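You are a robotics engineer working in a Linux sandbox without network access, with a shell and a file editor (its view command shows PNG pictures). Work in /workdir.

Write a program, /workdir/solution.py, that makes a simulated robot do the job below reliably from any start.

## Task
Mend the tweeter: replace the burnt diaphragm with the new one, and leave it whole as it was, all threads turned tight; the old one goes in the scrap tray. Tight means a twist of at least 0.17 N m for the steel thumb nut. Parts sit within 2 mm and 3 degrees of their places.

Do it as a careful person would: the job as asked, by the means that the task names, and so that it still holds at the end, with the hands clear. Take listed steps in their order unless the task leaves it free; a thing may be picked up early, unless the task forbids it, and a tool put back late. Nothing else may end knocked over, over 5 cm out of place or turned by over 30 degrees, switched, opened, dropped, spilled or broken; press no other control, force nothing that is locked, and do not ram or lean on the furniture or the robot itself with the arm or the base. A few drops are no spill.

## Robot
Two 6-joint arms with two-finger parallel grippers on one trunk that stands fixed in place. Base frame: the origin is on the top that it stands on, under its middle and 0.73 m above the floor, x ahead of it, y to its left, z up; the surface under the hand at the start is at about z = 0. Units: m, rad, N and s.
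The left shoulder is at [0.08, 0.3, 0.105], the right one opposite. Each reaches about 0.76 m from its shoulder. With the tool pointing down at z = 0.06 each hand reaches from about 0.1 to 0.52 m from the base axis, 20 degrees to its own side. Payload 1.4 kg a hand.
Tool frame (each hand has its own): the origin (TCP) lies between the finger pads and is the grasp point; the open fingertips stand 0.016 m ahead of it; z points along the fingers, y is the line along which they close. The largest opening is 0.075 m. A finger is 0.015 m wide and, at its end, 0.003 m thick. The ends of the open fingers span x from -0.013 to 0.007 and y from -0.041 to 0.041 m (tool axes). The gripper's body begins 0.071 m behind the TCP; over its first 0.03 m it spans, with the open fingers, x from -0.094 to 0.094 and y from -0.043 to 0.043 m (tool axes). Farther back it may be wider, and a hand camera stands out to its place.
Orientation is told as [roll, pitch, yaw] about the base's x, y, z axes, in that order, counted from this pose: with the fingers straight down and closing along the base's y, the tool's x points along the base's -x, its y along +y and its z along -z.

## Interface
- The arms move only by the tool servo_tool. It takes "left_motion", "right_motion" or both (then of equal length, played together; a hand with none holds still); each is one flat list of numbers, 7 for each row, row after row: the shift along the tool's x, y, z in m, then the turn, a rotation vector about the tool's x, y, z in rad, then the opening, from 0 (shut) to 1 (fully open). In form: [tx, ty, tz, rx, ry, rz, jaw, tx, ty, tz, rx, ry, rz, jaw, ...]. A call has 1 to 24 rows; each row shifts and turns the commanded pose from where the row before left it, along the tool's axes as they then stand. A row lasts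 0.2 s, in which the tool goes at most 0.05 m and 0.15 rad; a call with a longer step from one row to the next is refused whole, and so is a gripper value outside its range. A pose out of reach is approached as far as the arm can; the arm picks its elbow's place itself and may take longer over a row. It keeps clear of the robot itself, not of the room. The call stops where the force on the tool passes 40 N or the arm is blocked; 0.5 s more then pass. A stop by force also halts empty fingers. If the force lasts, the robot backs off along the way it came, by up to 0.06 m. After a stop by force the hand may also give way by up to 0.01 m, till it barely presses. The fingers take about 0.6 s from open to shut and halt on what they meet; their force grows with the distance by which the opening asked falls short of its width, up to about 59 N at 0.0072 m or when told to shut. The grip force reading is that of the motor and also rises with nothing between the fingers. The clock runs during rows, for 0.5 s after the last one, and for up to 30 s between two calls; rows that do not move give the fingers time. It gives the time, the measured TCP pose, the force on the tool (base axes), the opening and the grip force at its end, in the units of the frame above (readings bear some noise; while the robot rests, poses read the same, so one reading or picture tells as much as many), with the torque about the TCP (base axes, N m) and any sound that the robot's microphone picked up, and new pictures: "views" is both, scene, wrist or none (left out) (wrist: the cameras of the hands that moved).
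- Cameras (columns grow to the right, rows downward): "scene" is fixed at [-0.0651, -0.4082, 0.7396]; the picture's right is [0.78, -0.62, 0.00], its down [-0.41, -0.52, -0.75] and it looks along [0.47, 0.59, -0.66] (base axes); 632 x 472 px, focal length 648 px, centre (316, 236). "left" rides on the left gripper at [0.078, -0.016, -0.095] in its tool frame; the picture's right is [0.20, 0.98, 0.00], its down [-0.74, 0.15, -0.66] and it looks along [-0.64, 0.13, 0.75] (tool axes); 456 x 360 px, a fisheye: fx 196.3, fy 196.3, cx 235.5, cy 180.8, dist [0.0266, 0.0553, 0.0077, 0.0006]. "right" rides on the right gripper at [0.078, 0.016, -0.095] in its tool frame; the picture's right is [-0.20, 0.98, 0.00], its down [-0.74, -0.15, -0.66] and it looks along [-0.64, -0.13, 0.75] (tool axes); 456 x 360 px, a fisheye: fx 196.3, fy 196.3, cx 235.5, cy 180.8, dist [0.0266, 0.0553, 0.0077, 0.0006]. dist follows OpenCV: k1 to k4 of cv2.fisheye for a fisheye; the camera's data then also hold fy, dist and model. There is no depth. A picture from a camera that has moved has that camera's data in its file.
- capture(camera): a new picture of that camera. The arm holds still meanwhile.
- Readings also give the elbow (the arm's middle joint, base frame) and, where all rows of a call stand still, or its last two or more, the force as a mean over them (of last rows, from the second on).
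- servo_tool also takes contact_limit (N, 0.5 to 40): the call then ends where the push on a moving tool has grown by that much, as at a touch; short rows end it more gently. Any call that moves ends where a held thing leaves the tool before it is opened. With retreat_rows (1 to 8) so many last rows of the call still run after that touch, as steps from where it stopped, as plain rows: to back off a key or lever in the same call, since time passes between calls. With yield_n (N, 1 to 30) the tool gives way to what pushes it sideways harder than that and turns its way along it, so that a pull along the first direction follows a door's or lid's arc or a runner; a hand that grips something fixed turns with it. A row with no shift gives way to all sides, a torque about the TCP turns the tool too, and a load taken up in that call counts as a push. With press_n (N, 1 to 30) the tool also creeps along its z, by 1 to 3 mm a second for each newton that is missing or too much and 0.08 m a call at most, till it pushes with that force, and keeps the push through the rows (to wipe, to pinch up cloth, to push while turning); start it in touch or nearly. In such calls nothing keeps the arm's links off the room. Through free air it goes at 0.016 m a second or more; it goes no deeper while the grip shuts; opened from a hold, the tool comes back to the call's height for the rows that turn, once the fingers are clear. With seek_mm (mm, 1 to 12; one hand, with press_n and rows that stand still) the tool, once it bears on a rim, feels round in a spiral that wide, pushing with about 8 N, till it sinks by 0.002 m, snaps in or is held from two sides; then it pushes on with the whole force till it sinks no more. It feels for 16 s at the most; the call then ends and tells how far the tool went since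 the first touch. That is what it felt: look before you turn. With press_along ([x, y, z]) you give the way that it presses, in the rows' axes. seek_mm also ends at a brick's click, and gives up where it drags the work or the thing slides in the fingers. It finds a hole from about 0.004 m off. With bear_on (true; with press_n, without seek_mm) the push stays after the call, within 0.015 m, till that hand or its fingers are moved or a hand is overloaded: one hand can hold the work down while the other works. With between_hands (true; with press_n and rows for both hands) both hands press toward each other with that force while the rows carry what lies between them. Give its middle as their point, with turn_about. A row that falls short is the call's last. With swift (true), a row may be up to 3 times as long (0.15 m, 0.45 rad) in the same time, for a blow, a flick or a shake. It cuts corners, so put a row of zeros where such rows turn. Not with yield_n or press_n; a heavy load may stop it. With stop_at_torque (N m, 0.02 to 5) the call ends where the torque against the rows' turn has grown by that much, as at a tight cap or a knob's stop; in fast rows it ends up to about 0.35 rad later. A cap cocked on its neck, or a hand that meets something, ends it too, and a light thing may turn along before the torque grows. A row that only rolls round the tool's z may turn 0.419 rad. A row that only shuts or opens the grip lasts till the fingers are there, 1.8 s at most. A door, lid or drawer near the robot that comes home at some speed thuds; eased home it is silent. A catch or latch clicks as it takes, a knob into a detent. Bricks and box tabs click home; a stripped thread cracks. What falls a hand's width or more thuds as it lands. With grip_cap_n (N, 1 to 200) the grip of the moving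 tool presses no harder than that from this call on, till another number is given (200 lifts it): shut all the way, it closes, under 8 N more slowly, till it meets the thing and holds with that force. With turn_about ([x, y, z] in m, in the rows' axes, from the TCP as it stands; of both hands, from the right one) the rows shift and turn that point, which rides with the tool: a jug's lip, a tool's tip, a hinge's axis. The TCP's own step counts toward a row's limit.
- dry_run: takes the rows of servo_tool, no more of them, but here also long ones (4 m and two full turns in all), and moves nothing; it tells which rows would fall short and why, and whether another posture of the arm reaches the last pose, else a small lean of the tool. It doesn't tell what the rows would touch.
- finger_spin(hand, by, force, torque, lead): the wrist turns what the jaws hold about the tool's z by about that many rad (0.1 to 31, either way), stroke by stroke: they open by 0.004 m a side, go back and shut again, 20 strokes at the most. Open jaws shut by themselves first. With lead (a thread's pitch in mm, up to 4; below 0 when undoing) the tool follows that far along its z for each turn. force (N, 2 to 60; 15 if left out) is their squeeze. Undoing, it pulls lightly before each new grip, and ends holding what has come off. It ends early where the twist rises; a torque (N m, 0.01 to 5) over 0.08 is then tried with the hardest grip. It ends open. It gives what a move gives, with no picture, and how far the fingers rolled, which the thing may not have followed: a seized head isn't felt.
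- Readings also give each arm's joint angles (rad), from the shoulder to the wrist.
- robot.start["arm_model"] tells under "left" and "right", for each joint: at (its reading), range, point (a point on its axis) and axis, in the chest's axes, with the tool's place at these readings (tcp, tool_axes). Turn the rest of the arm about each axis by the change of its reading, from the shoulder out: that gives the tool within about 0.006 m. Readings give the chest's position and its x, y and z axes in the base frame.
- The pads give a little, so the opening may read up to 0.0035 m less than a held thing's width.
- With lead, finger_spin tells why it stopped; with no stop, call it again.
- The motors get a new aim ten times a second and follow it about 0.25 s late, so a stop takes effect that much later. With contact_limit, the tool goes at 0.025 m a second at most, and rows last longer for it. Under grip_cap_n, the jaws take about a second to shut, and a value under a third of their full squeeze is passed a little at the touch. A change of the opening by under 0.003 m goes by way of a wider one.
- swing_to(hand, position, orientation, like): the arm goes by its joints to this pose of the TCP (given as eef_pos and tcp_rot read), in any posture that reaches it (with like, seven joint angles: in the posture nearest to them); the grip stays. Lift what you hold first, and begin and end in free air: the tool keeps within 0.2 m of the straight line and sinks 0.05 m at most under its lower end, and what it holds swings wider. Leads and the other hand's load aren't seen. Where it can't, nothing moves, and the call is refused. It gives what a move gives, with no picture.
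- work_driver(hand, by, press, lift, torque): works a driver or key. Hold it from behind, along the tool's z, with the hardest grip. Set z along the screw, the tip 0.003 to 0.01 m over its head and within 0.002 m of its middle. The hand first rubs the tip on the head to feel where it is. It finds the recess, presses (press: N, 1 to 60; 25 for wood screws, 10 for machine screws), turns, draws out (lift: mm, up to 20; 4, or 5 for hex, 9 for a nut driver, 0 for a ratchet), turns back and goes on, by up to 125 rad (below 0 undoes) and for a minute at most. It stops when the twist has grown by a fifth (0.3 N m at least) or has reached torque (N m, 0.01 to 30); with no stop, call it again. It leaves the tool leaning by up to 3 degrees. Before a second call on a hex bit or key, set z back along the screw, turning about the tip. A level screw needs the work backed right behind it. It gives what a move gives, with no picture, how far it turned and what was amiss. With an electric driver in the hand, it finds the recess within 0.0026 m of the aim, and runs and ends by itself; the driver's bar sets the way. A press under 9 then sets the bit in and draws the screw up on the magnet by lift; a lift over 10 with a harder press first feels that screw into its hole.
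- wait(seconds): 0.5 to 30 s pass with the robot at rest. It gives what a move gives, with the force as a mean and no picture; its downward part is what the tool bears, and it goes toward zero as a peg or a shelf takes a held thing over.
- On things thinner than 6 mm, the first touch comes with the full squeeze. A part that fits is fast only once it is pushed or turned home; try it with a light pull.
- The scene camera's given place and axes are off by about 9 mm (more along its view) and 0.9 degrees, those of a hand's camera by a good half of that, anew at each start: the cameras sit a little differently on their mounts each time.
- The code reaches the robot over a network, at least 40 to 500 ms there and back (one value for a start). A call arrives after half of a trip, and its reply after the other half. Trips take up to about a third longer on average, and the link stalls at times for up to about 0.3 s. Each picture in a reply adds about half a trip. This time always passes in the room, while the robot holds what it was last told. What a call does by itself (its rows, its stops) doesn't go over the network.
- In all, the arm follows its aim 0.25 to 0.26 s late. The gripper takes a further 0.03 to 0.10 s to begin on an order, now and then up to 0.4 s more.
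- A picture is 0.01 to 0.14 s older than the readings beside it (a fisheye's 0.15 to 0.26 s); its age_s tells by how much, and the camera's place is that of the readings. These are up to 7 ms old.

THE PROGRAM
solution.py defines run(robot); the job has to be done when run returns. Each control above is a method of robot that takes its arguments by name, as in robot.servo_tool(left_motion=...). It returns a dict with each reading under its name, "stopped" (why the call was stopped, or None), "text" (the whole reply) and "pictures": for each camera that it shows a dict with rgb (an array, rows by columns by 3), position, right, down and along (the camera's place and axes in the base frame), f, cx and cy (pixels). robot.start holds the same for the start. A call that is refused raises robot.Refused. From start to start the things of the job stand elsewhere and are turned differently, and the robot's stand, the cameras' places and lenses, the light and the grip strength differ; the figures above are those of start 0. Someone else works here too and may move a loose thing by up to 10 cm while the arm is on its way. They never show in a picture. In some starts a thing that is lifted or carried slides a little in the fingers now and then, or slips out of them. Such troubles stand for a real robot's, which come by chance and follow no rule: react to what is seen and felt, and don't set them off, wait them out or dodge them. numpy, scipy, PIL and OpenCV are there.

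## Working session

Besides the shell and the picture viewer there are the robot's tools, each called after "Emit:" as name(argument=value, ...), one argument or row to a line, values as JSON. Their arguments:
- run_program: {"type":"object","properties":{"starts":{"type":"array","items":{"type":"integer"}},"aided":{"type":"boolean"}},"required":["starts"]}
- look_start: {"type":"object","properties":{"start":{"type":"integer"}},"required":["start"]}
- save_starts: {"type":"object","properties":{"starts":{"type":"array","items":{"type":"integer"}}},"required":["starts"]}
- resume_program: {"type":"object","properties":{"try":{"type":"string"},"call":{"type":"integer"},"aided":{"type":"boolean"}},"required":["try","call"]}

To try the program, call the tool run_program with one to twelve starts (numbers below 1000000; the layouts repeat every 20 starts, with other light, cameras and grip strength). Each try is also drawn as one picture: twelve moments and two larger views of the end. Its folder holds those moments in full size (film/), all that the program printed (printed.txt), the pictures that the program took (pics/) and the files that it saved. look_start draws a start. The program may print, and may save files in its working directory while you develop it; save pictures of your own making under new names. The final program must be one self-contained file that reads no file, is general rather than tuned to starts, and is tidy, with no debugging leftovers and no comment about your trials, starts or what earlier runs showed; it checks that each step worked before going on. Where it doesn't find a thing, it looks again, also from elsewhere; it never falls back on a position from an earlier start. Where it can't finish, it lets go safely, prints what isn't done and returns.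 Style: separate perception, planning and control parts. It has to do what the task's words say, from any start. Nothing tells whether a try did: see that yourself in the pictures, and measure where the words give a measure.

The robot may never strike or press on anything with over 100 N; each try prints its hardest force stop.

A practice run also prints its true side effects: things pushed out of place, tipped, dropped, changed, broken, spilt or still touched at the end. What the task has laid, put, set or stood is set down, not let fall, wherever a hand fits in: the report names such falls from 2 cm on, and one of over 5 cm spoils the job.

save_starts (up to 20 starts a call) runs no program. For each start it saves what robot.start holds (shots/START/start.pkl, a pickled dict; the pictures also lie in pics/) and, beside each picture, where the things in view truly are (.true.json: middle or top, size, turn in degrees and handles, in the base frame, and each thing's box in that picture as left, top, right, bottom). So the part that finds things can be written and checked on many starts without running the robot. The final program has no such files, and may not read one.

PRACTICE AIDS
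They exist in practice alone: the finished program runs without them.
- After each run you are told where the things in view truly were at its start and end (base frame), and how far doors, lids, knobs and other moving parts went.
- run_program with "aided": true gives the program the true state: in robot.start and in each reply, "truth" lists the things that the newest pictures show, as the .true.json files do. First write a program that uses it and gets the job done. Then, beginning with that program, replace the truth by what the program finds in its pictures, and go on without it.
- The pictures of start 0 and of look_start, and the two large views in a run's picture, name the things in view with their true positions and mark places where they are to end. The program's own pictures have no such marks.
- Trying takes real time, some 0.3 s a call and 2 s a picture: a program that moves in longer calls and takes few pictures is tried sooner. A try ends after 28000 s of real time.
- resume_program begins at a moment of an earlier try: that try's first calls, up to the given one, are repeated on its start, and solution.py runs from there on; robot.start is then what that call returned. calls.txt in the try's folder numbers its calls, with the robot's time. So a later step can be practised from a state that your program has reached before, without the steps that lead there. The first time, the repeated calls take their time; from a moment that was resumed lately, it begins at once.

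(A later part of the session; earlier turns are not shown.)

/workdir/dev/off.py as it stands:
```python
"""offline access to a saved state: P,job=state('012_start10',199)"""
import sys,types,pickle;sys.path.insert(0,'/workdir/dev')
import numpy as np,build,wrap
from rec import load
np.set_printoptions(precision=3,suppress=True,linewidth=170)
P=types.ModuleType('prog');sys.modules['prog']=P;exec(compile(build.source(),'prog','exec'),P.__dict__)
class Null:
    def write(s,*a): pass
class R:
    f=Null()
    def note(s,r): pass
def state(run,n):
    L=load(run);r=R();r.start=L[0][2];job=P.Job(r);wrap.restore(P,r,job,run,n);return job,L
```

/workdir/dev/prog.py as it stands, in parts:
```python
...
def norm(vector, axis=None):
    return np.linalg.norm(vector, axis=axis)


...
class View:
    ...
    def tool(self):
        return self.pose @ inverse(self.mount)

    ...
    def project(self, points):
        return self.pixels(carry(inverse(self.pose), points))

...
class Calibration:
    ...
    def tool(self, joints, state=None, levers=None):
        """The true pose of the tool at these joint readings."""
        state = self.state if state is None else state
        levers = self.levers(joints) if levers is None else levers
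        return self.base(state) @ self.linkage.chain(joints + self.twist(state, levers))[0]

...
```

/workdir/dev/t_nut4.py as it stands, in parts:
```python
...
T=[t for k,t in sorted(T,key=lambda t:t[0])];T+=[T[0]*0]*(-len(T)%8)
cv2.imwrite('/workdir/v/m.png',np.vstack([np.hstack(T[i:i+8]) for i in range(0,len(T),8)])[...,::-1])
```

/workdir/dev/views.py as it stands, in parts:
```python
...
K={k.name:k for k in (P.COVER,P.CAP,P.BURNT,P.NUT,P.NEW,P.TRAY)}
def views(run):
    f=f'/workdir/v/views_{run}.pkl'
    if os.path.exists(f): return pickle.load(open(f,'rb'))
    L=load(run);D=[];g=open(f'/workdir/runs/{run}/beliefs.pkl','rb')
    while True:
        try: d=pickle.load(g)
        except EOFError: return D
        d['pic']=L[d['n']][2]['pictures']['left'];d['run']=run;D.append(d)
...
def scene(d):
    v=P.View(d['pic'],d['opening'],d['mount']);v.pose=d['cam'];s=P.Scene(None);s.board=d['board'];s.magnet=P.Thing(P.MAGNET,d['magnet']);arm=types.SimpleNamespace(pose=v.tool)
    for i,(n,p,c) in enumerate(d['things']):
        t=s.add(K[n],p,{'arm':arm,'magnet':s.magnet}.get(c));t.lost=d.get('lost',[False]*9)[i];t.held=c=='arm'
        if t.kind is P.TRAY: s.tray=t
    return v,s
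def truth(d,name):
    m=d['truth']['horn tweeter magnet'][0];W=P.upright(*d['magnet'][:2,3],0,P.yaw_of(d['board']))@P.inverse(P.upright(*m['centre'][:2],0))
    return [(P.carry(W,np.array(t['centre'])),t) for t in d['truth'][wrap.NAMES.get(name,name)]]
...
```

Emit:
run_program(
  starts=[84,85,86,87,88,89,90,91,92,93,94,95],
  aided=true,
)

```text
start 84: the program ran to its end; ended at 500 s after 167 calls; force stops 0; side effects: none; picture: runs/017_start84/film.png
truly, at the start (base frame, m): new diaphragm middle [0.289, 0.307, 0.02], turned 58.0 degrees; rear cover middle [0.367, 0.065, 0.069], turned -90.0 degrees; steel thumb nut middle [0.41, 0.065, 0.089], turned -90.0 degrees; steel thumb nut middle [0.346, 0.102, 0.089], turned -90.0 degrees; steel thumb nut middle [0.346, 0.028, 0.089], turned -90.0 degrees; scrap tray top [0.387, -0.145, 0.015], turned -90.0 degrees; scrap tray middle [0.387, -0.145, 0.023], turned -90.0 degrees; horn tweeter magnet middle [0.367, 0.065, 0.049], turned -90.0 degrees; repair board middle [0.357, 0.065, 0.006], turned -90.0 degrees; tweeter leaflet middle [0.648, 0.067, 0.133], turned -88.0 degrees; flight case left latch middle [0.488, -0.617, -0.015], turned to 0.0 degrees (shut 0.0, open 70.0)
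truly, at the end (base frame, m): new diaphragm middle [0.289, 0.307, 0.02], turned 58.0 degrees; rear cover middle [0.367, 0.065, 0.069], turned -90.0 degrees; steel thumb nut middle [0.335, -0.008, 0.024], turned -162.0 degrees; steel thumb nut middle [0.287, 0.128, 0.024], turned -94.0 degrees; steel thumb nut middle [0.23, 0.042, 0.024], turned -103.0 degrees; scrap tray top [0.387, -0.145, 0.015], turned -90.0 degrees; horn tweeter magnet middle [0.367, 0.065, 0.049], turned -90.0 degrees; repair board middle [0.357, 0.065, 0.006], turned -90.0 degrees; scrap tray middle [0.387, -0.145, 0.023], turned -90.0 degrees; tweeter leaflet middle [0.648, 0.067, 0.133], turned -88.0 degrees; flight case left latch middle [0.488, -0.617, -0.015], turned to 0.0 degrees (shut 0.0, open 70.0)
truly, parts that move: flight case left latch turns from 0 (shut) to 70 (open) degrees: 0 at the start, 0 to 0 on the way, 0 at the end; cable reeler crank turns from 0 (shut) to 360 (open) degrees: 0 at the start, 0 to 0 on the way, 0 at the end
thumb nut: it slipped from the fingers
thumb nut: it slipped from the fingers
thumb nut: it slipped from the fingers

start 85: the program ran to its end; ended at 484 s after 186 calls; force stops 0; side effects: none; picture: runs/017_start85/film.png
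truly, at the start (base frame, m): new diaphragm middle [0.444, 0.229, 0.02], turned -90.0 degrees; rear cover middle [0.367, 0.065, 0.069], turned -90.0 degrees; steel thumb nut middle [0.41, 0.065, 0.089], turned -90.0 degrees; steel thumb nut middle [0.346, 0.102, 0.089], turned -90.0 degrees; steel thumb nut middle [0.346, 0.028, 0.089], turned -90.0 degrees; scrap tray top [0.387, -0.145, 0.015], turned -90.0 degrees; scrap tray middle [0.387, -0.145, 0.023], turned -90.0 degrees; horn tweeter magnet middle [0.367, 0.065, 0.049], turned -90.0 degrees; repair board middle [0.357, 0.065, 0.006], turned -90.0 degrees; tweeter leaflet middle [0.653, 0.088, 0.133], turned -94.0 degrees; flight case left latch middle [0.488, -0.617, -0.015], turned to 0.0 degrees (shut 0.0, open 70.0)
truly, at the end (base frame, m): new diaphragm middle [0.444, 0.229, 0.02], turned -90.0 degrees; rear cover middle [0.367, 0.065, 0.069], turned -90.0 degrees; steel thumb nut middle [0.295, -0.03, 0.024], turned -161.0 degrees; steel thumb nut middle [0.315, 0.117, 0.024], turned -124.0 degrees; scrap tray top [0.387, -0.145, 0.015], turned -90.0 degrees; horn tweeter magnet middle [0.367, 0.065, 0.049], turned -90.0 degrees; repair board middle [0.357, 0.065, 0.006], turned -90.0 degrees; scrap tray middle [0.387, -0.145, 0.023], turned -90.0 degrees; tweeter leaflet middle [0.653, 0.088, 0.133], turned -94.0 degrees; flight case left latch middle [0.488, -0.617, -0.015], turned to 0.0 degrees (shut 0.0, open 70.0)
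truly, parts that move: flight case left latch turns from 0 (shut) to 70 (open) degrees: 0 at the start, 0 to 0 on the way, 0 at the end
thumb nut: it slipped from the fingers
thumb nut: it slipped from the fingers
thumb nut: it slipped from the fingers

start 86: the program ran to its end; ended at 386 s after 154 calls; force stops 0; side effects: none; picture: runs/017_start86/film.png
truly, at the start (base frame, m): new diaphragm middle [0.341, 0.202, 0.02], turned -81.0 degrees; rear cover middle [0.367, 0.065, 0.069], turned -90.0 degrees; steel thumb nut middle [0.41, 0.065, 0.089], turned -90.0 degrees; steel thumb nut middle [0.346, 0.102, 0.089], turned -90.0 degrees; steel thumb nut middle [0.346, 0.028, 0.089], turned -90.0 degrees; scrap tray top [0.387, -0.145, 0.015], turned -90.0 degrees; scrap tray middle [0.387, -0.145, 0.023], turned -90.0 degrees; horn tweeter magnet middle [0.367, 0.065, 0.049], turned -90.0 degrees; repair board middle [0.357, 0.065, 0.006], turned -90.0 degrees; tweeter leaflet middle [0.649, 0.128, 0.133], turned -89.0 degrees; flight case left latch middle [0.488, -0.617, -0.015], turned to 0.0 degrees (shut 0.0, open 70.0)
truly, at the end (base frame, m): new diaphragm middle [0.341, 0.202, 0.02], turned -80.0 degrees; rear cover middle [0.367, 0.065, 0.069], turned -90.0 degrees; steel thumb nut middle [0.257, 0.021, 0.024], turned -103.0 degrees; steel thumb nut middle [0.267, 0.13, 0.024], turned 15.0 degrees; steel thumb nut middle [0.318, -0.007, 0.024], turned 18.0 degrees; scrap tray top [0.387, -0.145, 0.015], turned -90.0 degrees; repair board middle [0.357, 0.065, 0.006], turned -90.0 degrees; horn tweeter magnet middle [0.367, 0.065, 0.049], turned -90.0 degrees; scrap tray middle [0.387, -0.145, 0.023], turned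 -90.0 degrees; flight case left latch middle [0.488, -0.617, -0.015], turned to 0.0 degrees (shut 0.0, open 70.0); tweeter leaflet middle [0.649, 0.128, 0.133], turned -89.0 degrees
truly, parts that move: flight case left latch turns from 0 (shut) to 70 (open) degrees: 0 at the start, 0 to 0 on the way, 0 at the end
thumb nut: it slipped from the fingers
thumb nut: it slipped from the fingers
thumb nut: it slipped from the fingers

start 87: the program ran to its end; ended at 618 s after 264 calls; force stops 0; side effects: none; picture: runs/017_start87/film.png
truly, at the start (base frame, m): new diaphragm middle [0.444, 0.231, 0.02], turned 12.0 degrees; rear cover middle [0.367, 0.065, 0.069], turned -90.0 degrees; steel thumb nut middle [0.41, 0.065, 0.089], turned -90.0 degrees; steel thumb nut middle [0.346, 0.102, 0.089], turned -90.0 degrees; steel thumb nut middle [0.346, 0.028, 0.089], turned -90.0 degrees; scrap tray top [0.387, -0.145, 0.015], turned -90.0 degrees; scrap tray middle [0.387, -0.145, 0.023], turned -90.0 degrees; horn tweeter magnet middle [0.367, 0.065, 0.049], turned -90.0 degrees; repair board middle [0.357, 0.065, 0.006], turned -90.0 degrees; flight case left latch middle [0.488, -0.617, -0.015], turned to 0.0 degrees (shut 0.0, open 70.0); tweeter leaflet middle [0.641, 0.0, 0.133], turned -88.0 degrees
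truly, at the end (base frame, m): new diaphragm middle [0.367, 0.065, 0.056], turned -12.0 degrees; yellow damper cap middle [0.286, -0.03, 0.017], turned -135.0 degrees; rear cover middle [0.288, 0.27, 0.033], turned -93.0 degrees; steel thumb nut middle [0.306, 0.168, 0.024], turned -28.0 degrees; steel thumb nut middle [0.256, 0.019, 0.024], turned 164.0 degrees; steel thumb nut middle [0.291, 0.089, 0.024], turned 8.0 degrees; burnt diaphragm middle [0.388, -0.148, 0.024], turned -107.0 degrees; scrap tray top [0.387, -0.145, 0.015], turned -90.0 degrees; horn tweeter magnet middle [0.367, 0.065, 0.049], turned -90.0 degrees; repair board middle [0.357, 0.065, 0.006], turned -90.0 degrees; scrap tray middle [0.387, -0.145, 0.023], turned -90.0 degrees; tweeter leaflet middle [0.641, 0.0, 0.133], turned -88.0 degrees; flight case left latch middle [0.488, -0.617, -0.015], turned to 0.0 degrees (shut 0.0, open 70.0)
truly, parts that move: flight case left latch turns from 0 (shut) to 70 (open) degrees: 0 at the start, 0 to 0 on the way, 0 at the end
thumb nut: it slipped from the fingers
rear cover: it slipped from the fingers
damper cap: it slipped from the fingers
burnt diaphragm: it slipped from the fingers
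new diaphragm: it slipped from the fingers

start 88: the program ran to its end; ended at 573 s after 248 calls; force stops 0; side effects: none; picture: runs/017_start88/film.png
truly, at the start (base frame, m): new diaphragm middle [0.282, 0.272, 0.02], turned 47.0 degrees; rear cover middle [0.367, 0.065, 0.069], turned -90.0 degrees; steel thumb nut middle [0.41, 0.065, 0.089], turned -90.0 degrees; steel thumb nut middle [0.346, 0.102, 0.089], turned -90.0 degrees; steel thumb nut middle [0.346, 0.028, 0.089], turned -90.0 degrees; scrap tray top [0.387, -0.145, 0.015], turned -90.0 degrees; scrap tray middle [0.387, -0.145, 0.023], turned -90.0 degrees; horn tweeter magnet middle [0.367, 0.065, 0.049], turned -90.0 degrees; repair board middle [0.357, 0.065, 0.006], turned -90.0 degrees; tweeter leaflet middle [0.641, 0.103, 0.133], turned -92.0 degrees; flight case left latch middle [0.488, -0.617, -0.015], turned to 0.0 degrees (shut 0.0, open 70.0); cable reeler crank middle [0.306, 0.68, 0.312], turned to 0.0 degrees (shut 0.0, open 360.0)
truly, at the end (base frame, m): new diaphragm middle [0.282, 0.272, 0.02], turned 47.0 degrees; yellow damper cap middle [0.367, 0.065, 0.065], turned -90.0 degrees; rear cover middle [0.427, 0.21, 0.036], turned 98.0 degrees; steel thumb nut middle [0.429, 0.172, 0.024], turned -1.0 degrees; steel thumb nut middle [0.259, 0.02, 0.024], turned 157.0 degrees; steel thumb nut middle [0.268, 0.133, 0.024], turned -19.0 degrees; burnt diaphragm middle [0.367, 0.065, 0.056], turned -90.0 degrees; scrap tray top [0.387, -0.145, 0.015], turned -90.0 degrees; horn tweeter magnet middle [0.367, 0.065, 0.049], turned -90.0 degrees; scrap tray middle [0.387, -0.145, 0.023], turned -90.0 degrees; repair board middle [0.357, 0.065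, 0.006], turned -90.0 degrees; flight case left latch middle [0.488, -0.617, -0.015], turned to 0.0 degrees (shut 0.0, open 70.0); tweeter leaflet middle [0.641, 0.103, 0.133], turned -92.0 degrees
truly, parts that move: flight case left latch turns from 0 (shut) to 70 (open) degrees: 0 at the start, 0 to 0 on the way, 0 at the end; cable reeler crank turns from 0 (shut) to 360 (open) degrees: 0 at the start, 0 to 0 on the way, 0 at the end
rear cover: it slipped from the fingers
rear cover: the fingers did not meet it
rear cover: the fingers did not meet it
rear cover: the fingers did not meet it
rear cover: the fingers did not meet it
rear cover: the fingers did not meet it
rear cover: the fingers did not meet it
rear cover: the fingers did not meet it
Given up: the fingers did not meet it. Not done: the burnt diaphragm is not in the scrap tray; the new diaphragm is not in its place; the damper cap is not in its place; the rear cover is not in its place; the thumb nut is not screwed on tight; the thumb nut is not screwed on tight; the thumb nut is not screwed on tight.

start 89: the program ran to its end; ended at 892 s after 364 calls; force stops 0; side effects: none; picture: runs/017_start89/film.png
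truly, at the start (base frame, m): new diaphragm middle [0.33, 0.186, 0.02], turned 95.0 degrees; rear cover middle [0.367, 0.065, 0.069], turned -90.0 degrees; steel thumb nut middle [0.41, 0.065, 0.089], turned -90.0 degrees; steel thumb nut middle [0.346, 0.102, 0.089], turned -90.0 degrees; steel thumb nut middle [0.346, 0.028, 0.089], turned -90.0 degrees; scrap tray top [0.387, -0.145, 0.015], turned -90.0 degrees; scrap tray middle [0.387, -0.145, 0.023], turned -90.0 degrees; horn tweeter magnet middle [0.367, 0.065, 0.049], turned -90.0 degrees; repair board middle [0.357, 0.065, 0.006], turned -90.0 degrees; flight case left latch middle [0.488, -0.617, -0.015], turned to 0.0 degrees (shut 0.0, open 70.0); tweeter leaflet middle [0.653, 0.0, 0.133], turned -92.0 degrees
truly, at the end (base frame, m): new diaphragm middle [0.33, 0.186, 0.02], turned 95.0 degrees; yellow damper cap middle [0.256, 0.027, 0.017], turned -22.0 degrees; rear cover middle [0.439, 0.272, 0.033], turned -90.0 degrees; steel thumb nut middle [0.425, 0.17, 0.024], turned -81.0 degrees; steel thumb nut middle [0.258, 0.111, 0.024], turned -42.0 degrees; steel thumb nut middle [0.297, -0.027, 0.024], turned -43.0 degrees; burnt diaphragm middle [0.367, 0.065, 0.056], turned -90.0 degrees; scrap tray top [0.387, -0.145, 0.015], turned -90.0 degrees; horn tweeter magnet middle [0.367, 0.065, 0.049], turned -90.0 degrees; repair board middle [0.357, 0.065, 0.006], turned -90.0 degrees; scrap tray middle [0.387, -0.145, 0.023], turned -90.0 degrees; flight case left latch middle [0.488, -0.617, -0.015], turned to 0.0 degrees (shut 0.0, open 70.0); tweeter leaflet middle [0.653, 0.0, 0.133], turned -92.0 degrees
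truly, parts that move: flight case left latch turns from 0 (shut) to 70 (open) degrees: 0 at the start, 0 to 0 on the way, 0 at the end; cable reeler crank turns from 0 (shut) to 360 (open) degrees: 0 at the start, 0 to 0 on the way, 0 at the end
damper cap: it slipped from the fingers
damper cap: the damper cap is not in sight
damper cap: the damper cap is not in sight
damper cap: the damper cap is not in sight
damper cap: the damper cap is not in sight
damper cap: the damper cap is not in sight
damper cap: the damper cap is not in sight
damper cap: the damper cap is not in sight
Given up: the damper cap is not in sight. Not done: the burnt diaphragm is not in the scrap tray; the new diaphragm is not in its place; the damper cap is not in its place; the rear cover is not in its place; the thumb nut is not screwed on tight; the thumb nut is not screwed on tight; the thumb nut is not screwed on tight.

start 90: the program ran to its end; ended at 694 s after 379 calls; force stops 0; side effects: hd burnt was dropped, not set down; picture: runs/017_start90/film.png
truly, at the start (base frame, m): new diaphragm middle [0.432, 0.174, 0.02], turned 45.0 degrees; rear cover middle [0.367, 0.065, 0.069], turned -90.0 degrees; steel thumb nut middle [0.41, 0.065, 0.089], turned -90.0 degrees; steel thumb nut middle [0.346, 0.102, 0.089], turned -90.0 degrees; steel thumb nut middle [0.346, 0.028, 0.089], turned -90.0 degrees; scrap tray top [0.36, -0.068, 0.015], turned -173.0 degrees; horn tweeter magnet middle [0.367, 0.065, 0.049], turned -90.0 degrees; scrap tray middle [0.36, -0.068, 0.023], turned -173.0 degrees; repair board middle [0.357, 0.065, 0.006], turned -90.0 degrees; tweeter leaflet middle [0.638, 0.132, 0.133], turned -91.0 degrees; flight case left latch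 middle [0.488, -0.617, -0.015], turned to 0.0 degrees (shut 0.0, open 70.0); cable reeler crank middle [0.306, 0.68, 0.312], turned to 0.0 degrees (shut 0.0, open 360.0)
truly, at the end (base frame, m): rear cover middle [0.367, 0.065, 0.069], turned -90.0 degrees; steel thumb nut middle [0.255, 0.107, 0.024], turned -83.0 degrees; steel thumb nut middle [0.256, 0.019, 0.024], turned -39.0 degrees; steel thumb nut middle [0.304, 0.167, 0.024], turned -124.0 degrees; burnt diaphragm middle [0.378, -0.075, 0.024], turned 8.0 degrees; scrap tray top [0.36, -0.068, 0.015], turned -173.0 degrees; horn tweeter magnet middle [0.367, 0.065, 0.049], turned -90.0 degrees; repair board middle [0.357, 0.065, 0.006], turned -90.0 degrees; scrap tray middle [0.36, -0.068, 0.023], turned -173.0 degrees; tweeter leaflet middle [0.638, 0.132, 0.133], turned -91.0 degrees; flight case left latch middle [0.488, -0.617, -0.015], turned to 0.0 degrees (shut 0.0, open 70.0)
truly, parts that move: flight case left latch turns from 0 (shut) to 70 (open) degrees: 0 at the start, 0 to 0 on the way, 0 at the end; cable reeler crank turns from 0 (shut) to 360 (open) degrees: 0 at the start, 0 to 0 on the way, 0 at the end
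burnt diaphragm: it slipped from the fingers
new diaphragm: the new diaphragm is not where it was
new diaphragm: it slipped from the fingers
damper cap: it slipped from the fingers
rear cover: it slipped from the fingers

start 91: the program ran to its end; ended at 912 s after 409 calls; force stops 0; side effects: none; picture: runs/017_start91/film.png
truly, at the start (base frame, m): new diaphragm middle [0.359, 0.278, 0.02], turned 99.0 degrees; rear cover middle [0.367, 0.065, 0.069], turned -90.0 degrees; steel thumb nut middle [0.41, 0.065, 0.089], turned -90.0 degrees; steel thumb nut middle [0.346, 0.102, 0.089], turned -90.0 degrees; steel thumb nut middle [0.346, 0.028, 0.089], turned -90.0 degrees; scrap tray top [0.372, -0.068, 0.015], turned 2.0 degrees; horn tweeter magnet middle [0.367, 0.065, 0.049], turned -90.0 degrees; scrap tray middle [0.372, -0.068, 0.023], turned 2.0 degrees; repair board middle [0.357, 0.065, 0.006], turned -90.0 degrees; tweeter leaflet middle [0.641, 0.075, 0.133], turned -90.0 degrees; flight case left latch middle [0.488, -0.617, -0.015], turned to 0.0 degrees (shut 0.0, open 70.0); cable reeler crank middle [0.306, 0.68, 0.312], turned to 0.0 degrees (shut 0.0, open 360.0)
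truly, at the end (base frame, m): new diaphragm middle [0.367, 0.064, 0.056], turned 117.0 degrees; yellow damper cap middle [0.367, 0.065, 0.065], turned -71.0 degrees; rear cover middle [0.295, 0.201, 0.033], turned 165.0 degrees; steel thumb nut middle [0.423, 0.169, 0.024], turned -21.0 degrees; steel thumb nut middle [0.255, 0.023, 0.024], turned -166.0 degrees; steel thumb nut middle [0.243, 0.134, 0.023], turned 69.0 degrees; burnt diaphragm middle [0.371, -0.069, 0.024], turned 165.0 degrees; scrap tray top [0.372, -0.068, 0.015], turned 2.0 degrees; horn tweeter magnet middle [0.367, 0.065, 0.049], turned -90.0 degrees; repair board middle [0.357, 0.065, 0.006], turned -90.0 degrees; scrap tray middle [0.372, -0.068, 0.023], turned 2.0 degrees; flight case left latch middle [0.488, -0.617, -0.015], turned to 0.0 degrees (shut 0.0, open 70.0); tweeter leaflet middle [0.641, 0.075, 0.133], turned -90.0 degrees
truly, parts that move: flight case left latch turns from 0 (shut) to 70 (open) degrees: 0 at the start, 0 to 0 on the way, 0 at the end; cable reeler crank turns from 0 (shut) to 360 (open) degrees: 0 at the start, 0 to 0 on the way, 0 at the end
new diaphragm: it slipped from the fingers
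damper cap: it slipped from the fingers
rear cover: it slipped from the fingers
rear cover: the fingers did not meet it
rear cover: the fingers did not meet it
rear cover: the fingers did not meet it
rear cover: the fingers did not meet it
rear cover: the fingers did not meet it
rear cover: the fingers did not meet it
rear cover: the fingers did not meet it
Given up: the fingers did not meet it. Not done: the damper cap is not in its place; the rear cover is not in its place; the thumb nut is not screwed on tight; the thumb nut is not screwed on tight; the thumb nut is not screwed on tight.

start 92: the program ran to its end; ended at 695 s after 372 calls; force stops 0; side effects: none; picture: runs/017_start92/film.png
truly, at the start (base frame, m): new diaphragm middle [0.45, 0.185, 0.02], turned -172.0 degrees; rear cover middle [0.367, 0.065, 0.069], turned -90.0 degrees; steel thumb nut middle [0.41, 0.065, 0.089], turned -90.0 degrees; steel thumb nut middle [0.346, 0.102, 0.089], turned -90.0 degrees; steel thumb nut middle [0.346, 0.028, 0.089], turned -90.0 degrees; scrap tray top [0.387, -0.145, 0.015], turned -90.0 degrees; scrap tray middle [0.387, -0.145, 0.023], turned -90.0 degrees; horn tweeter magnet middle [0.367, 0.065, 0.049], turned -90.0 degrees; repair board middle [0.357, 0.065, 0.006], turned -90.0 degrees; tweeter leaflet middle [0.646, 0.04, 0.133], turned -91.0 degrees; flight case left latch middle [0.488, -0.617, -0.015], turned to 0.0 degrees (shut 0.0, open 70.0); cable reeler crank middle [0.306, 0.68, 0.312], turned to 0.0 degrees (shut 0.0, open 360.0)
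truly, at the end (base frame, m): rear cover middle [0.367, 0.065, 0.069], turned 30.0 degrees; steel thumb nut middle [0.257, 0.018, 0.024], turned -166.0 degrees; steel thumb nut middle [0.298, -0.03, 0.024], turned 151.0 degrees; steel thumb nut middle [0.269, 0.13, 0.024], turned -16.0 degrees; burnt diaphragm middle [0.384, -0.147, 0.024], turned -90.0 degrees; scrap tray top [0.387, -0.145, 0.015], turned -90.0 degrees; horn tweeter magnet middle [0.367, 0.065, 0.049], turned -90.0 degrees; repair board middle [0.357, 0.065, 0.006], turned -90.0 degrees; scrap tray middle [0.387, -0.145, 0.023], turned -90.0 degrees; tweeter leaflet middle [0.646, 0.04, 0.133], turned -91.0 degrees; flight case left latch middle [0.488, -0.617, -0.015], turned to 0.0 degrees (shut 0.0, open 70.0)
truly, parts that move: flight case left latch turns from 0 (shut) to 70 (open) degrees: 0 at the start, 0 to 0 on the way, 0 at the end; cable reeler crank turns from 0 (shut) to 360 (open) degrees: 0 at the start, 0 to 0 on the way, 0 at the end
rear cover: it slipped from the fingers
new diaphragm: it slipped from the fingers
damper cap: it slipped from the fingers
rear cover: it slipped from the fingers
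rear cover: it slipped from the fingers

start 93: the program ran to its end; ended at 1223 s after 528 calls; force stops 7, the hardest at 42 N; side effects: none; picture: runs/017_start93/film.png
truly, at the start (base frame, m): new diaphragm middle [0.406, 0.217, 0.02], turned -97.0 degrees; rear cover middle [0.367, 0.065, 0.069], turned -90.0 degrees; steel thumb nut middle [0.41, 0.065, 0.089], turned -90.0 degrees; steel thumb nut middle [0.346, 0.102, 0.089], turned -90.0 degrees; steel thumb nut middle [0.346, 0.028, 0.089], turned -90.0 degrees; scrap tray top [0.387, -0.145, 0.015], turned -90.0 degrees; scrap tray middle [0.387, -0.145, 0.023], turned -90.0 degrees; horn tweeter magnet middle [0.367, 0.065, 0.049], turned -90.0 degrees; repair board middle [0.357, 0.065, 0.006], turned -90.0 degrees; tweeter leaflet middle [0.649, 0.06, 0.133], turned -93.0 degrees; flight case left latch middle [0.488, -0.617, -0.015], turned to 0.0 degrees (shut 0.0, open 70.0); cable reeler crank middle [0.306, 0.68, 0.312], turned to 0.0 degrees (shut 0.0, open 360.0)
truly, at the end (base frame, m): rear cover middle [0.368, 0.064, 0.069], turned -90.0 degrees; steel thumb nut middle [0.411, 0.065, 0.089], turned 73.0 degrees; steel thumb nut middle [0.299, 0.056, 0.024], turned 138.0 degrees; steel thumb nut middle [0.267, 0.131, 0.024], turned -15.0 degrees; burnt diaphragm middle [0.389, -0.147, 0.024], turned -120.0 degrees; scrap tray top [0.387, -0.145, 0.015], turned -90.0 degrees; horn tweeter magnet middle [0.368, 0.064, 0.049], turned -90.0 degrees; scrap tray middle [0.387, -0.145, 0.023], turned -90.0 degrees; repair board middle [0.357, 0.065, 0.006], turned -90.0 degrees; flight case left latch middle [0.488, -0.617, -0.015], turned to 0.0 degrees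 (shut 0.0, open 70.0)
truly, parts that move: flight case left latch turns from 0 (shut) to 70 (open) degrees: 0 at the start, 0 to 0 on the way, 0 at the end; cable reeler crank turns from 0 (shut) to 360 (open) degrees: 0 at the start, 0 to 0 on the way, 0 at the end
rear cover: it slipped from the fingers
damper cap: it does not sit in its place
thumb nut: it slipped from the fingers
thumb nut: it slipped from the fingers
thumb nut: the arm was stopped on its way
thumb nut: the arm was stopped on its way
thumb nut: the arm was stopped on its way
thumb nut: the arm was stopped on its way
thumb nut: the arm was stopped on its way
thumb nut: the arm was stopped on its way
thumb nut: the arm was stopped on its way
Given up: the arm was stopped on its way. Not done: the thumb nut is not screwed on tight; the thumb nut is not screwed on tight.

start 94: the program ran to its end; ended at 1050 s after 489 calls; force stops 1, the hardest at 42 N; side effects: none; picture: runs/017_start94/film.png
truly, at the start (base frame, m): new diaphragm middle [0.448, 0.276, 0.02], turned -44.0 degrees; rear cover middle [0.367, 0.065, 0.069], turned -90.0 degrees; steel thumb nut middle [0.41, 0.065, 0.089], turned -90.0 degrees; steel thumb nut middle [0.346, 0.102, 0.089], turned -90.0 degrees; steel thumb nut middle [0.346, 0.028, 0.089], turned -90.0 degrees; scrap tray top [0.387, -0.145, 0.015], turned -90.0 degrees; scrap tray middle [0.387, -0.145, 0.023], turned -90.0 degrees; horn tweeter magnet middle [0.367, 0.065, 0.049], turned -90.0 degrees; repair board middle [0.357, 0.065, 0.006], turned -90.0 degrees; tweeter leaflet middle [0.653, 0.097, 0.133], turned -85.0 degrees; flight case left latch middle [0.488, -0.617, -0.015], turned to 0.0 degrees (shut 0.0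, open 70.0)
truly, at the end (base frame, m): new diaphragm middle [0.368, 0.064, 0.056], turned -45.0 degrees; yellow damper cap middle [0.369, 0.064, 0.065], turned -120.0 degrees; steel thumb nut middle [0.308, 0.171, 0.024], turned 179.0 degrees; steel thumb nut middle [0.297, -0.032, 0.024], turned -179.0 degrees; steel thumb nut middle [0.257, 0.019, 0.024], turned -47.0 degrees; burnt diaphragm middle [0.382, -0.146, 0.024], turned -90.0 degrees; scrap tray top [0.387, -0.145, 0.015], turned -90.0 degrees; horn tweeter magnet middle [0.367, 0.065, 0.049], turned -90.0 degrees; repair board middle [0.357, 0.065, 0.006], turned -90.0 degrees; scrap tray middle [0.387, -0.145, 0.023], turned -90.0 degrees; flight case left latch middle [0.488, -0.617, -0.015], turned to 0.0 degrees (shut 0.0, open 70.0); tweeter leaflet middle [0.653, 0.097, 0.133], turned -85.0 degrees
truly, parts that move: flight case left latch turns from 0 (shut) to 70 (open) degrees: 0 at the start, 0 to 0 on the way, 0 at the end; cable reeler crank turns from 0 (shut) to 360 (open) degrees: 0 at the start, 0 to 0 on the way, 0 at the end
new diaphragm: it has slid in the fingers
damper cap: it slipped from the fingers
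rear cover: the rear cover is not where it was
rear cover: the rear cover is not in sight
rear cover: the arm was stopped on its way
rear cover: it slipped from the fingers
damper cap: it does not sit in its place
damper cap: the damper cap is not in sight
damper cap: the damper cap is not in sight
damper cap: the damper cap is not in sight
damper cap: the damper cap is not in sight
damper cap: the damper cap is not in sight
Given up: the damper cap is not in sight. Not done: the new diaphragm is not in its place; the damper cap is not in its place; the rear cover is not in its place; the thumb nut is not screwed on tight; the thumb nut is not screwed on tight; the thumb nut is not screwed on tight.

start 95: the program ran to its end; ended at 753 s after 386 calls; force stops 0; side effects: none; picture: runs/017_start95/film.png
truly, at the start (base frame, m): new diaphragm middle [0.451, 0.207, 0.02], turned 40.0 degrees; rear cover middle [0.367, 0.065, 0.069], turned -90.0 degrees; steel thumb nut middle [0.41, 0.065, 0.089], turned -90.0 degrees; steel thumb nut middle [0.346, 0.102, 0.089], turned -90.0 degrees; steel thumb nut middle [0.346, 0.028, 0.089], turned -90.0 degrees; scrap tray top [0.387, -0.145, 0.015], turned -90.0 degrees; scrap tray middle [0.387, -0.145, 0.023], turned -90.0 degrees; horn tweeter magnet middle [0.367, 0.065, 0.049], turned -90.0 degrees; repair board middle [0.357, 0.065, 0.006], turned -90.0 degrees; tweeter leaflet middle [0.649, 0.035, 0.133], turned -88.0 degrees; flight case left latch middle [0.488, -0.617, -0.015], turned to 0.0 degrees (shut 0.0, open 70.0); cable reeler crank middle [0.306, 0.68, 0.312], turned to 0.0 degrees (shut 0.0, open 360.0)
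truly, at the end (base frame, m): new diaphragm middle [0.433, 0.185, 0.02], turned 63.0 degrees; yellow damper cap middle [0.241, -0.086, 0.017], turned -150.0 degrees; rear cover middle [0.319, 0.223, 0.033], turned -105.0 degrees; steel thumb nut middle [0.257, 0.019, 0.024], turned -104.0 degrees; steel thumb nut middle [0.296, -0.03, 0.024], turned -74.0 degrees; steel thumb nut middle [0.267, 0.13, 0.024], turned -74.0 degrees; burnt diaphragm middle [0.383, -0.144, 0.024], turned -120.0 degrees; scrap tray top [0.387, -0.145, 0.015], turned -90.0 degrees; horn tweeter magnet middle [0.367, 0.065, 0.049], turned -90.0 degrees; repair board middle [0.357, 0.065, 0.006], turned -90.0 degrees; scrap tray middle [0.387, -0.145, 0.023], turned -90.0 degrees; flight case left latch middle [0.488, -0.617, -0.015], turned to 0.0 degrees (shut 0.0, open 70.0); tweeter leaflet middle [0.649, 0.035, 0.133], turned -88.0 degrees
truly, parts that move: flight case left latch turns from 0 (shut) to 70 (open) degrees: 0 at the start, 0 to 0 on the way, 0 at the end; cable reeler crank turns from 0 (shut) to 360 (open) degrees: 0 at the start, 0 to 0 on the way, 0 at the end
new diaphragm: it slipped from the fingers
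new diaphragm: the new diaphragm is not where it was
new diaphragm: the new diaphragm is not where it was
new diaphragm: the new diaphragm is not where it was
new diaphragm: the new diaphragm is not where it was
new diaphragm: the new diaphragm is not where it was
new diaphragm: the new diaphragm is not where it was
new diaphragm: the new diaphragm is not where it was
Given up: the new diaphragm is not where it was. Not done: the new diaphragm is not in its place; the damper cap is not in its place; the rear cover is not in its place; the thumb nut is not screwed on tight; the thumb nut is not screwed on tight; the thumb nut is not screwed on tight.
```

```bash
cd /workdir; for s in 84 85 86 87 88 89 90 91 92 93 94 95; do echo "-- $s"; grep -E '^(@|#[0-9]+ (STOP|ident))' runs/017_start$s/sum.txt | grep -v 'left the tool' | cut -c1-125 | awk '/^@/{c=0} {if(c++<4)print}'; done
```

```text
-- 84
#22 ident new diaphragm guess 275 320 11 0.82 axis -0.00 0.00 1.00 e[0.4 -0.3 0.3] z11
@51 DROP thumb nut from d99 z108 to 43 0 z89 tilt 0
#57 ident thumb nut guess 357 -3 11 0.95 axis 0.65 0.76 0.00 e[0.3 -0.4 0.3] z5 TILT90
#79 ident thumb nut guess 219 129 11 0.96 axis 0.65 0.76 0.00 e[0.6 0.2 0.3] z5 TILT90
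#99 ident thumb nut guess 224 48 11 0.83 axis 0.00 0.00 1.00 e[-0.2 0.3 -0.6] z11
@125 DROP thumb nut from d112 z109 to 43 0 z89 tilt 0
#131 ident thumb nut guess 283 139 11 0.82 axis 0.00 0.00 1.00 e[-0.3 -0.0 -0.6] z11
@161 DROP thumb nut from d91 z108 to -32 -73 z24 tilt 0
#167 ident thumb nut guess 332 2 11 0.79 axis 0.00 0.00 1.00 e[-0.5 -0.0 -0.6] z11
-- 85
#22 ident new diaphragm guess 445 218 11 0.97 axis 0.00 -0.00 1.00 e[0.8 0.0 0.0] z11
@51 DROP thumb nut from d33 z124 to 43 0 z89 tilt 0
#58 ident thumb nut guess 405 37 11 0.06 NONE e[-4.5 -16.1 -65.6] z76 yaw-90
#62 ident thumb nut guess 368 24 76 0.84 axis 0.81 -0.59 0.00 e[1.0 0.8 -0.7] z73 TILT90 yaw53
#84 ident thumb nut guess 261 138 11 0.97 axis -0.52 -0.85 0.00 e[0.2 0.7 0.3] z8 TILT90
@130 DROP thumb nut from d82 z107 to 43 0 z89 tilt 0
#136 ident thumb nut guess 322 109 11 0.87 axis 0.00 0.00 1.00 e[0.4 0.3 -0.6] z11
@162 DROP thumb nut from d53 z107 to 0 -41 z89 tilt 0
#168 ident thumb nut guess 374 9 76 0.88 axis 0.00 0.00 1.00 e[0.3 0.5 -0.6] z77 yaw-131
-- 86
#22 ident new diaphragm guess 333 197 11 0.99 axis 0.00 0.00 1.00 e[0.3 -0.3 -0.0] z11
@51 DROP thumb nut from d96 z109 to 43 0 z89 tilt 0
#57 ident thumb nut guess 321 -16 11 0.77 axis 0.00 0.00 1.00 e[-0.3 0.1 -0.6] z11
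@81 DROP thumb nut from d51 z120 to 43 0 z89 tilt 0
#87 ident thumb nut guess 329 84 76 0.89 axis 0.00 0.00 1.00 e[0.2 -0.1 -0.6] z77 yaw-61
@131 DROP thumb nut from d64 z110 to -44 -21 z89 tilt 0
#137 ident thumb nut guess 325 34 76 0.90 axis 0.00 0.00 1.00 e[-0.2 -0.1 -0.6] z77 yaw-103
-- 87
#22 ident new diaphragm guess 443 218 11 0.98 axis 0.00 0.00 1.00 e[0.9 -0.1 0.0] z11
#55 ident thumb nut guess 298 70 11 0.74 axis 0.00 0.00 1.00 e[0.3 0.4 -0.6] z11
@127 DROP rear cover from d138 z109 to -39 97 z50 tilt 21
#133 ident rear cover guess 341 145 11 1.17 axis -0.14 0.34 0.93 e[-0.0 1.0 0.9] z4 TILT21 dy3.6
@164 DROP damper cap from d146 z104 to -81 -95 z17 tilt 0
#170 ident damper cap guess 291 -47 11 1.00 axis -0.00 0.00 1.00 e[-0.3 0.4 -0.2] z11
@184 DROP burnt diaphragm from d59 z106 to 78 -49 z20 tilt 180
#190 ident burnt diaphragm guess 454 3 11 0.97 axis 0.03 -0.03 1.00 e[1.1 -0.4 2.6] z11 TILT180
@224 DROP new diaphragm from d79 z117 to 46 87 z20 tilt 0
#230 ident new diaphragm guess 413 138 11 0.94 axis 0.00 0.00 1.00 e[-0.2 0.5 -0.1] z11
-- 88
#22 ident new diaphragm guess 284 256 11 0.95 axis -0.00 -0.00 1.00 e[0.1 0.4 0.2] z11
@126 DROP rear cover from d83 z113 to 58 145 z36 tilt 162
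#132 ident rear cover guess 438 202 11 1.00 axis -0.04 0.30 0.95 e[-0.7 5.0 14.0] z-1 TILT163 dy49.3
#148 ident rear cover guess 429 199 11 0.98 axis -0.04 0.29 0.96 e[-0.5 4.8 14.0] z-1 TILT163 dy50.0
#166 ident rear cover guess 429 199 11 0.97 axis -0.04 0.29 0.96 e[-0.3 5.0 14.2] z-1 TILT163 dy9.9
-- 89
#22 ident new diaphragm guess 324 187 11 1.00 axis -0.00 0.00 1.00 e[0.2 0.1 -0.0] z11
@152 DROP damper cap from d82 z105 to -111 -38 z17 tilt 180
#158 ident damper cap guess 237 33 11 0.47 NONE e[0.8 -2.0 -0.3] z11 TILT180
#190 ident damper cap guess 237 33 11 0.46 NONE e[0.4 -1.4 -0.3] z11 TILT180
#220 ident damper cap guess 236 33 11 0.47 NONE e[0.0 -1.6 -0.3] z11 TILT180
-- 90
#24 ident new diaphragm guess 423 157 11 0.94 axis 0.00 -0.00 1.00 e[0.7 -0.5 -0.1] z11
@171 DROP burnt diaphragm from d67 z99 to 11 -140 z24 tilt 0
#181 ident new diaphragm guess 453 215 11 0.95 axis -0.00 -0.00 1.00 e[0.3 -0.3 0.1] z11
@195 DROP new diaphragm from d49 z109 to 44 61 z38 tilt 49
#201 ident new diaphragm guess 407 107 11 1.00 axis 0.47 0.58 0.66 e[-0.4 -0.4 -1.0] z11 TILT49
@260 DROP damper cap from d82 z111 to -62 78 z31 tilt 32
#266 ident damper cap guess 301 132 11 1.00 axis -0.01 -0.52 0.86 e[-0.5 0.3 0.5] z7 TILT32
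@324 DROP rear cover from d105 z113 to -16 119 z45 tilt 14
#330 ident rear cover guess 346 173 11 1.12 axis 0.22 0.08 0.97 e[-0.6 0.7 0.7] z7 TILT14 dy-0.9
-- 91
#22 ident new diaphragm guess 359 275 11 0.97 axis -0.00 0.00 1.00 e[0.2 0.3 0.2] z11
@185 DROP new diaphragm from d134 z102 to -8 154 z20 tilt 0
#191 ident new diaphragm guess 362 216 11 0.95 axis 0.00 0.00 1.00 e[0.2 0.7 -0.1] z11
@229 DROP damper cap from d0 z114 to 10 15 z65 tilt 28
#235 ident damper cap guess 414 86 25 1.00 axis 0.22 0.41 0.88 e[-0.1 0.3 0.4] z43 TILT28
@292 DROP rear cover from d26 z115 to -72 136 z33 tilt 180
#298 ident rear cover guess 305 207 11 0.99 axis -0.00 0.01 1.00 e[0.0 0.6 13.8] z11 TILT180 dy46.4
#315 ident rear cover guess 306 189 11 0.99 axis 0.00 0.01 1.00 e[0.1 0.4 13.9] z11 TILT180 dy-18.3
#332 ident rear cover guess 309 199 11 1.00 axis 0.00 0.01 1.00 e[0.2 0.4 14.0] z11 TILT180 dy34.7
-- 92
#22 ident new diaphragm guess 442 190 11 1.00 axis 0.00 -0.00 1.00 e[0.8 -0.1 0.0] z11
@128 DROP rear cover from d109 z112 to -25 101 z51 tilt 20
#134 ident rear cover guess 348 163 11 1.05 axis -0.08 0.36 0.93 e[-0.6 -0.1 0.5] z5 TILT20 dy1.8
@205 DROP new diaphragm from d98 z116 to 67 96 z20 tilt 0
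#211 ident new diaphragm guess 429 160 11 0.97 axis -0.00 0.00 1.00 e[-0.3 0.1 0.1] z11
@252 DROP damper cap from d107 z114 to -78 -96 z34 tilt 0
#258 ident damper cap guess 293 -38 11 0.97 axis 0.01 0.03 1.00 e[-0.7 -0.1 0.6] z28
@316 DROP rear cover from d96 z115 to -31 111 z33 tilt 0
#322 ident rear cover guess 334 175 11 1.09 axis -0.00 0.00 1.00 e[-1.6 0.4 -0.2] z11 dy-0.3
#344 ident rear cover guess 331 177 11 1.07 axis -0.00 0.00 1.00 e[-1.3 0.3 -0.3] z11 dy-0.4
-- 93
#22 ident new diaphragm guess 418 202 11 0.94 axis 0.00 -0.00 1.00 e[0.6 -0.1 -0.0] z11
@229 DROP rear cover from d0 z114 to -14 59 z65 tilt 43
#235 ident rear cover guess 377 83 25 1.09 axis 0.02 0.68 0.73 e[-0.7 0.8 0.2] z8 TILT43 dy-4.1
#260 ident damper cap guess 385 29 25 1.00 axis 0.00 0.00 1.00 e[-0.4 0.0 -0.1] z59
@346 DROP thumb nut from d40 z122 to 10 262 z23 tilt 90
#356 ident thumb nut guess 394 312 11 0.94 axis -0.92 -0.38 0.00 e[0.8 0.2 0.3] z5 TILT90
#375 ident thumb nut guess 414 306 11 0.95 axis -0.08 -1.00 0.00 e[0.3 -0.0 0.3] z5 TILT90
#395 ident thumb nut guess 424 310 11 0.66 axis 0.00 0.00 1.00 e[0.6 0.6 -0.6] z11
@452 DROP thumb nut from d58 z124 to 43 0 z89 tilt 0
#458 ident thumb nut guess 315 32 11 0.37 axis 0.00 0.00 1.00 e[0.6 0.5 -0.6] z11
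#463 STOP stopped in row 7 (left hand): the force on the tool passed its limit at 40 N (the readings are from after the stop)
#469 ident thumb nut guess 317 29 11 0.83 axis -0.15 -0.99 0.00 e[1.6 1.7 -0.7] z11
-- 94
#22 ident new diaphragm guess 449 280 11 0.95 axis -0.00 -0.00 1.00 e[0.6 0.2 0.3] z11
@228 DROP damper cap from d85 z111 to -92 44 z17 tilt 0
#234 ident damper cap guess 284 106 11 1.00 axis 0.00 0.00 1.00 e[-1.0 -0.3 -0.3] z11
#269 ident rear cover guess 372 71 25 0.99 NONE e[43.6 -290.6 14.0] z11 dy11.1
#273 ident rear cover guess 323 119 55 0.41 NONE e[-3.5 -240.8 44.0] z11 dy11.1
-- 95
#22 ident new diaphragm guess 448 232 11 0.89 axis -0.00 0.00 1.00 e[0.9 -0.3 -0.0] z11
@203 DROP new diaphragm from d47 z111 to 48 77 z20 tilt 180
#209 ident new diaphragm guess 418 166 11 0.91 axis 0.05 0.04 1.00 e[-0.3 -0.4 5.6] z11 TILT180
#235 ident new diaphragm guess 433 206 11 0.88 axis 0.06 0.02 1.00 e[-0.1 0.4 6.1] z11 TILT180
#261 ident new diaphragm guess 435 207 11 0.85 axis 0.03 0.01 1.00 e[0.3 -0.4 6.3] z11 TILT180
```

```bash
cd /workdir && cat > dev/zoom.py <<'E'
"""zoom.py 017.95:new:207,209 ... -> v/m.png, crops round the true place of a thing"""
from views import *
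import cv2
N={'new':'new diaphragm','cap':'damper cap','cover':'rear cover','burnt':'burnt diaphragm','nut':'thumb nut'}
T=[];cols=6;S=280
for a in sys.argv[1:]:
    if a.startswith('cols='): cols=int(a[5:]);continue
    run,k,ns=a.split(':');V=views(run.replace('.','_start'))
    for n in ns.split(','):
        d=[d for d in V if d['n']==int(n)][0];v,s=scene(d);c,x=min(truth(d,N[k]),key=lambda t:P.norm(t[0]-v.tool[:3,3]))
        px=v.project(c);h=1.5*K[N[k]].radius*v.focal/P.norm(c-v.eye)*(1.5 if k=='nut' else 1);z=S/2/h
        im=cv2.warpAffine(d['pic']['rgb'],np.float32([[z,0,S/2-z*px[0]],[0,z,S/2-z*px[1]]]),(S,S),flags=cv2.INTER_CUBIC)
        if k=='cover': im=(255*(im/255)**0.6).astype(np.uint8)
        cv2.putText(im,f"{run}:{n} t{x['tilt']}",(2,14),0,0.5,(0,255,0));T.append(im)
T+=[T[0]*0]*(-len(T)%cols);cv2.imwrite('/workdir/v/m.png',np.vstack([np.hstack(T[i:i+cols]) for i in range(0,len(T),cols)])[...,::-1])
E
cd dev; python3 zoom.py 017.95:new:20,22,207,209 017.90:new:199,201 017.89:cap:156,158 017.90:cap:264,266 017.87:burnt:188,190 017.88:cover:130,132 017.91:cover:296,298 017.87:cover:131,133 016.74:cover:254,256 017.92:cover:320,322 017.93:cover:233,235
```

```text
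(no output)
```

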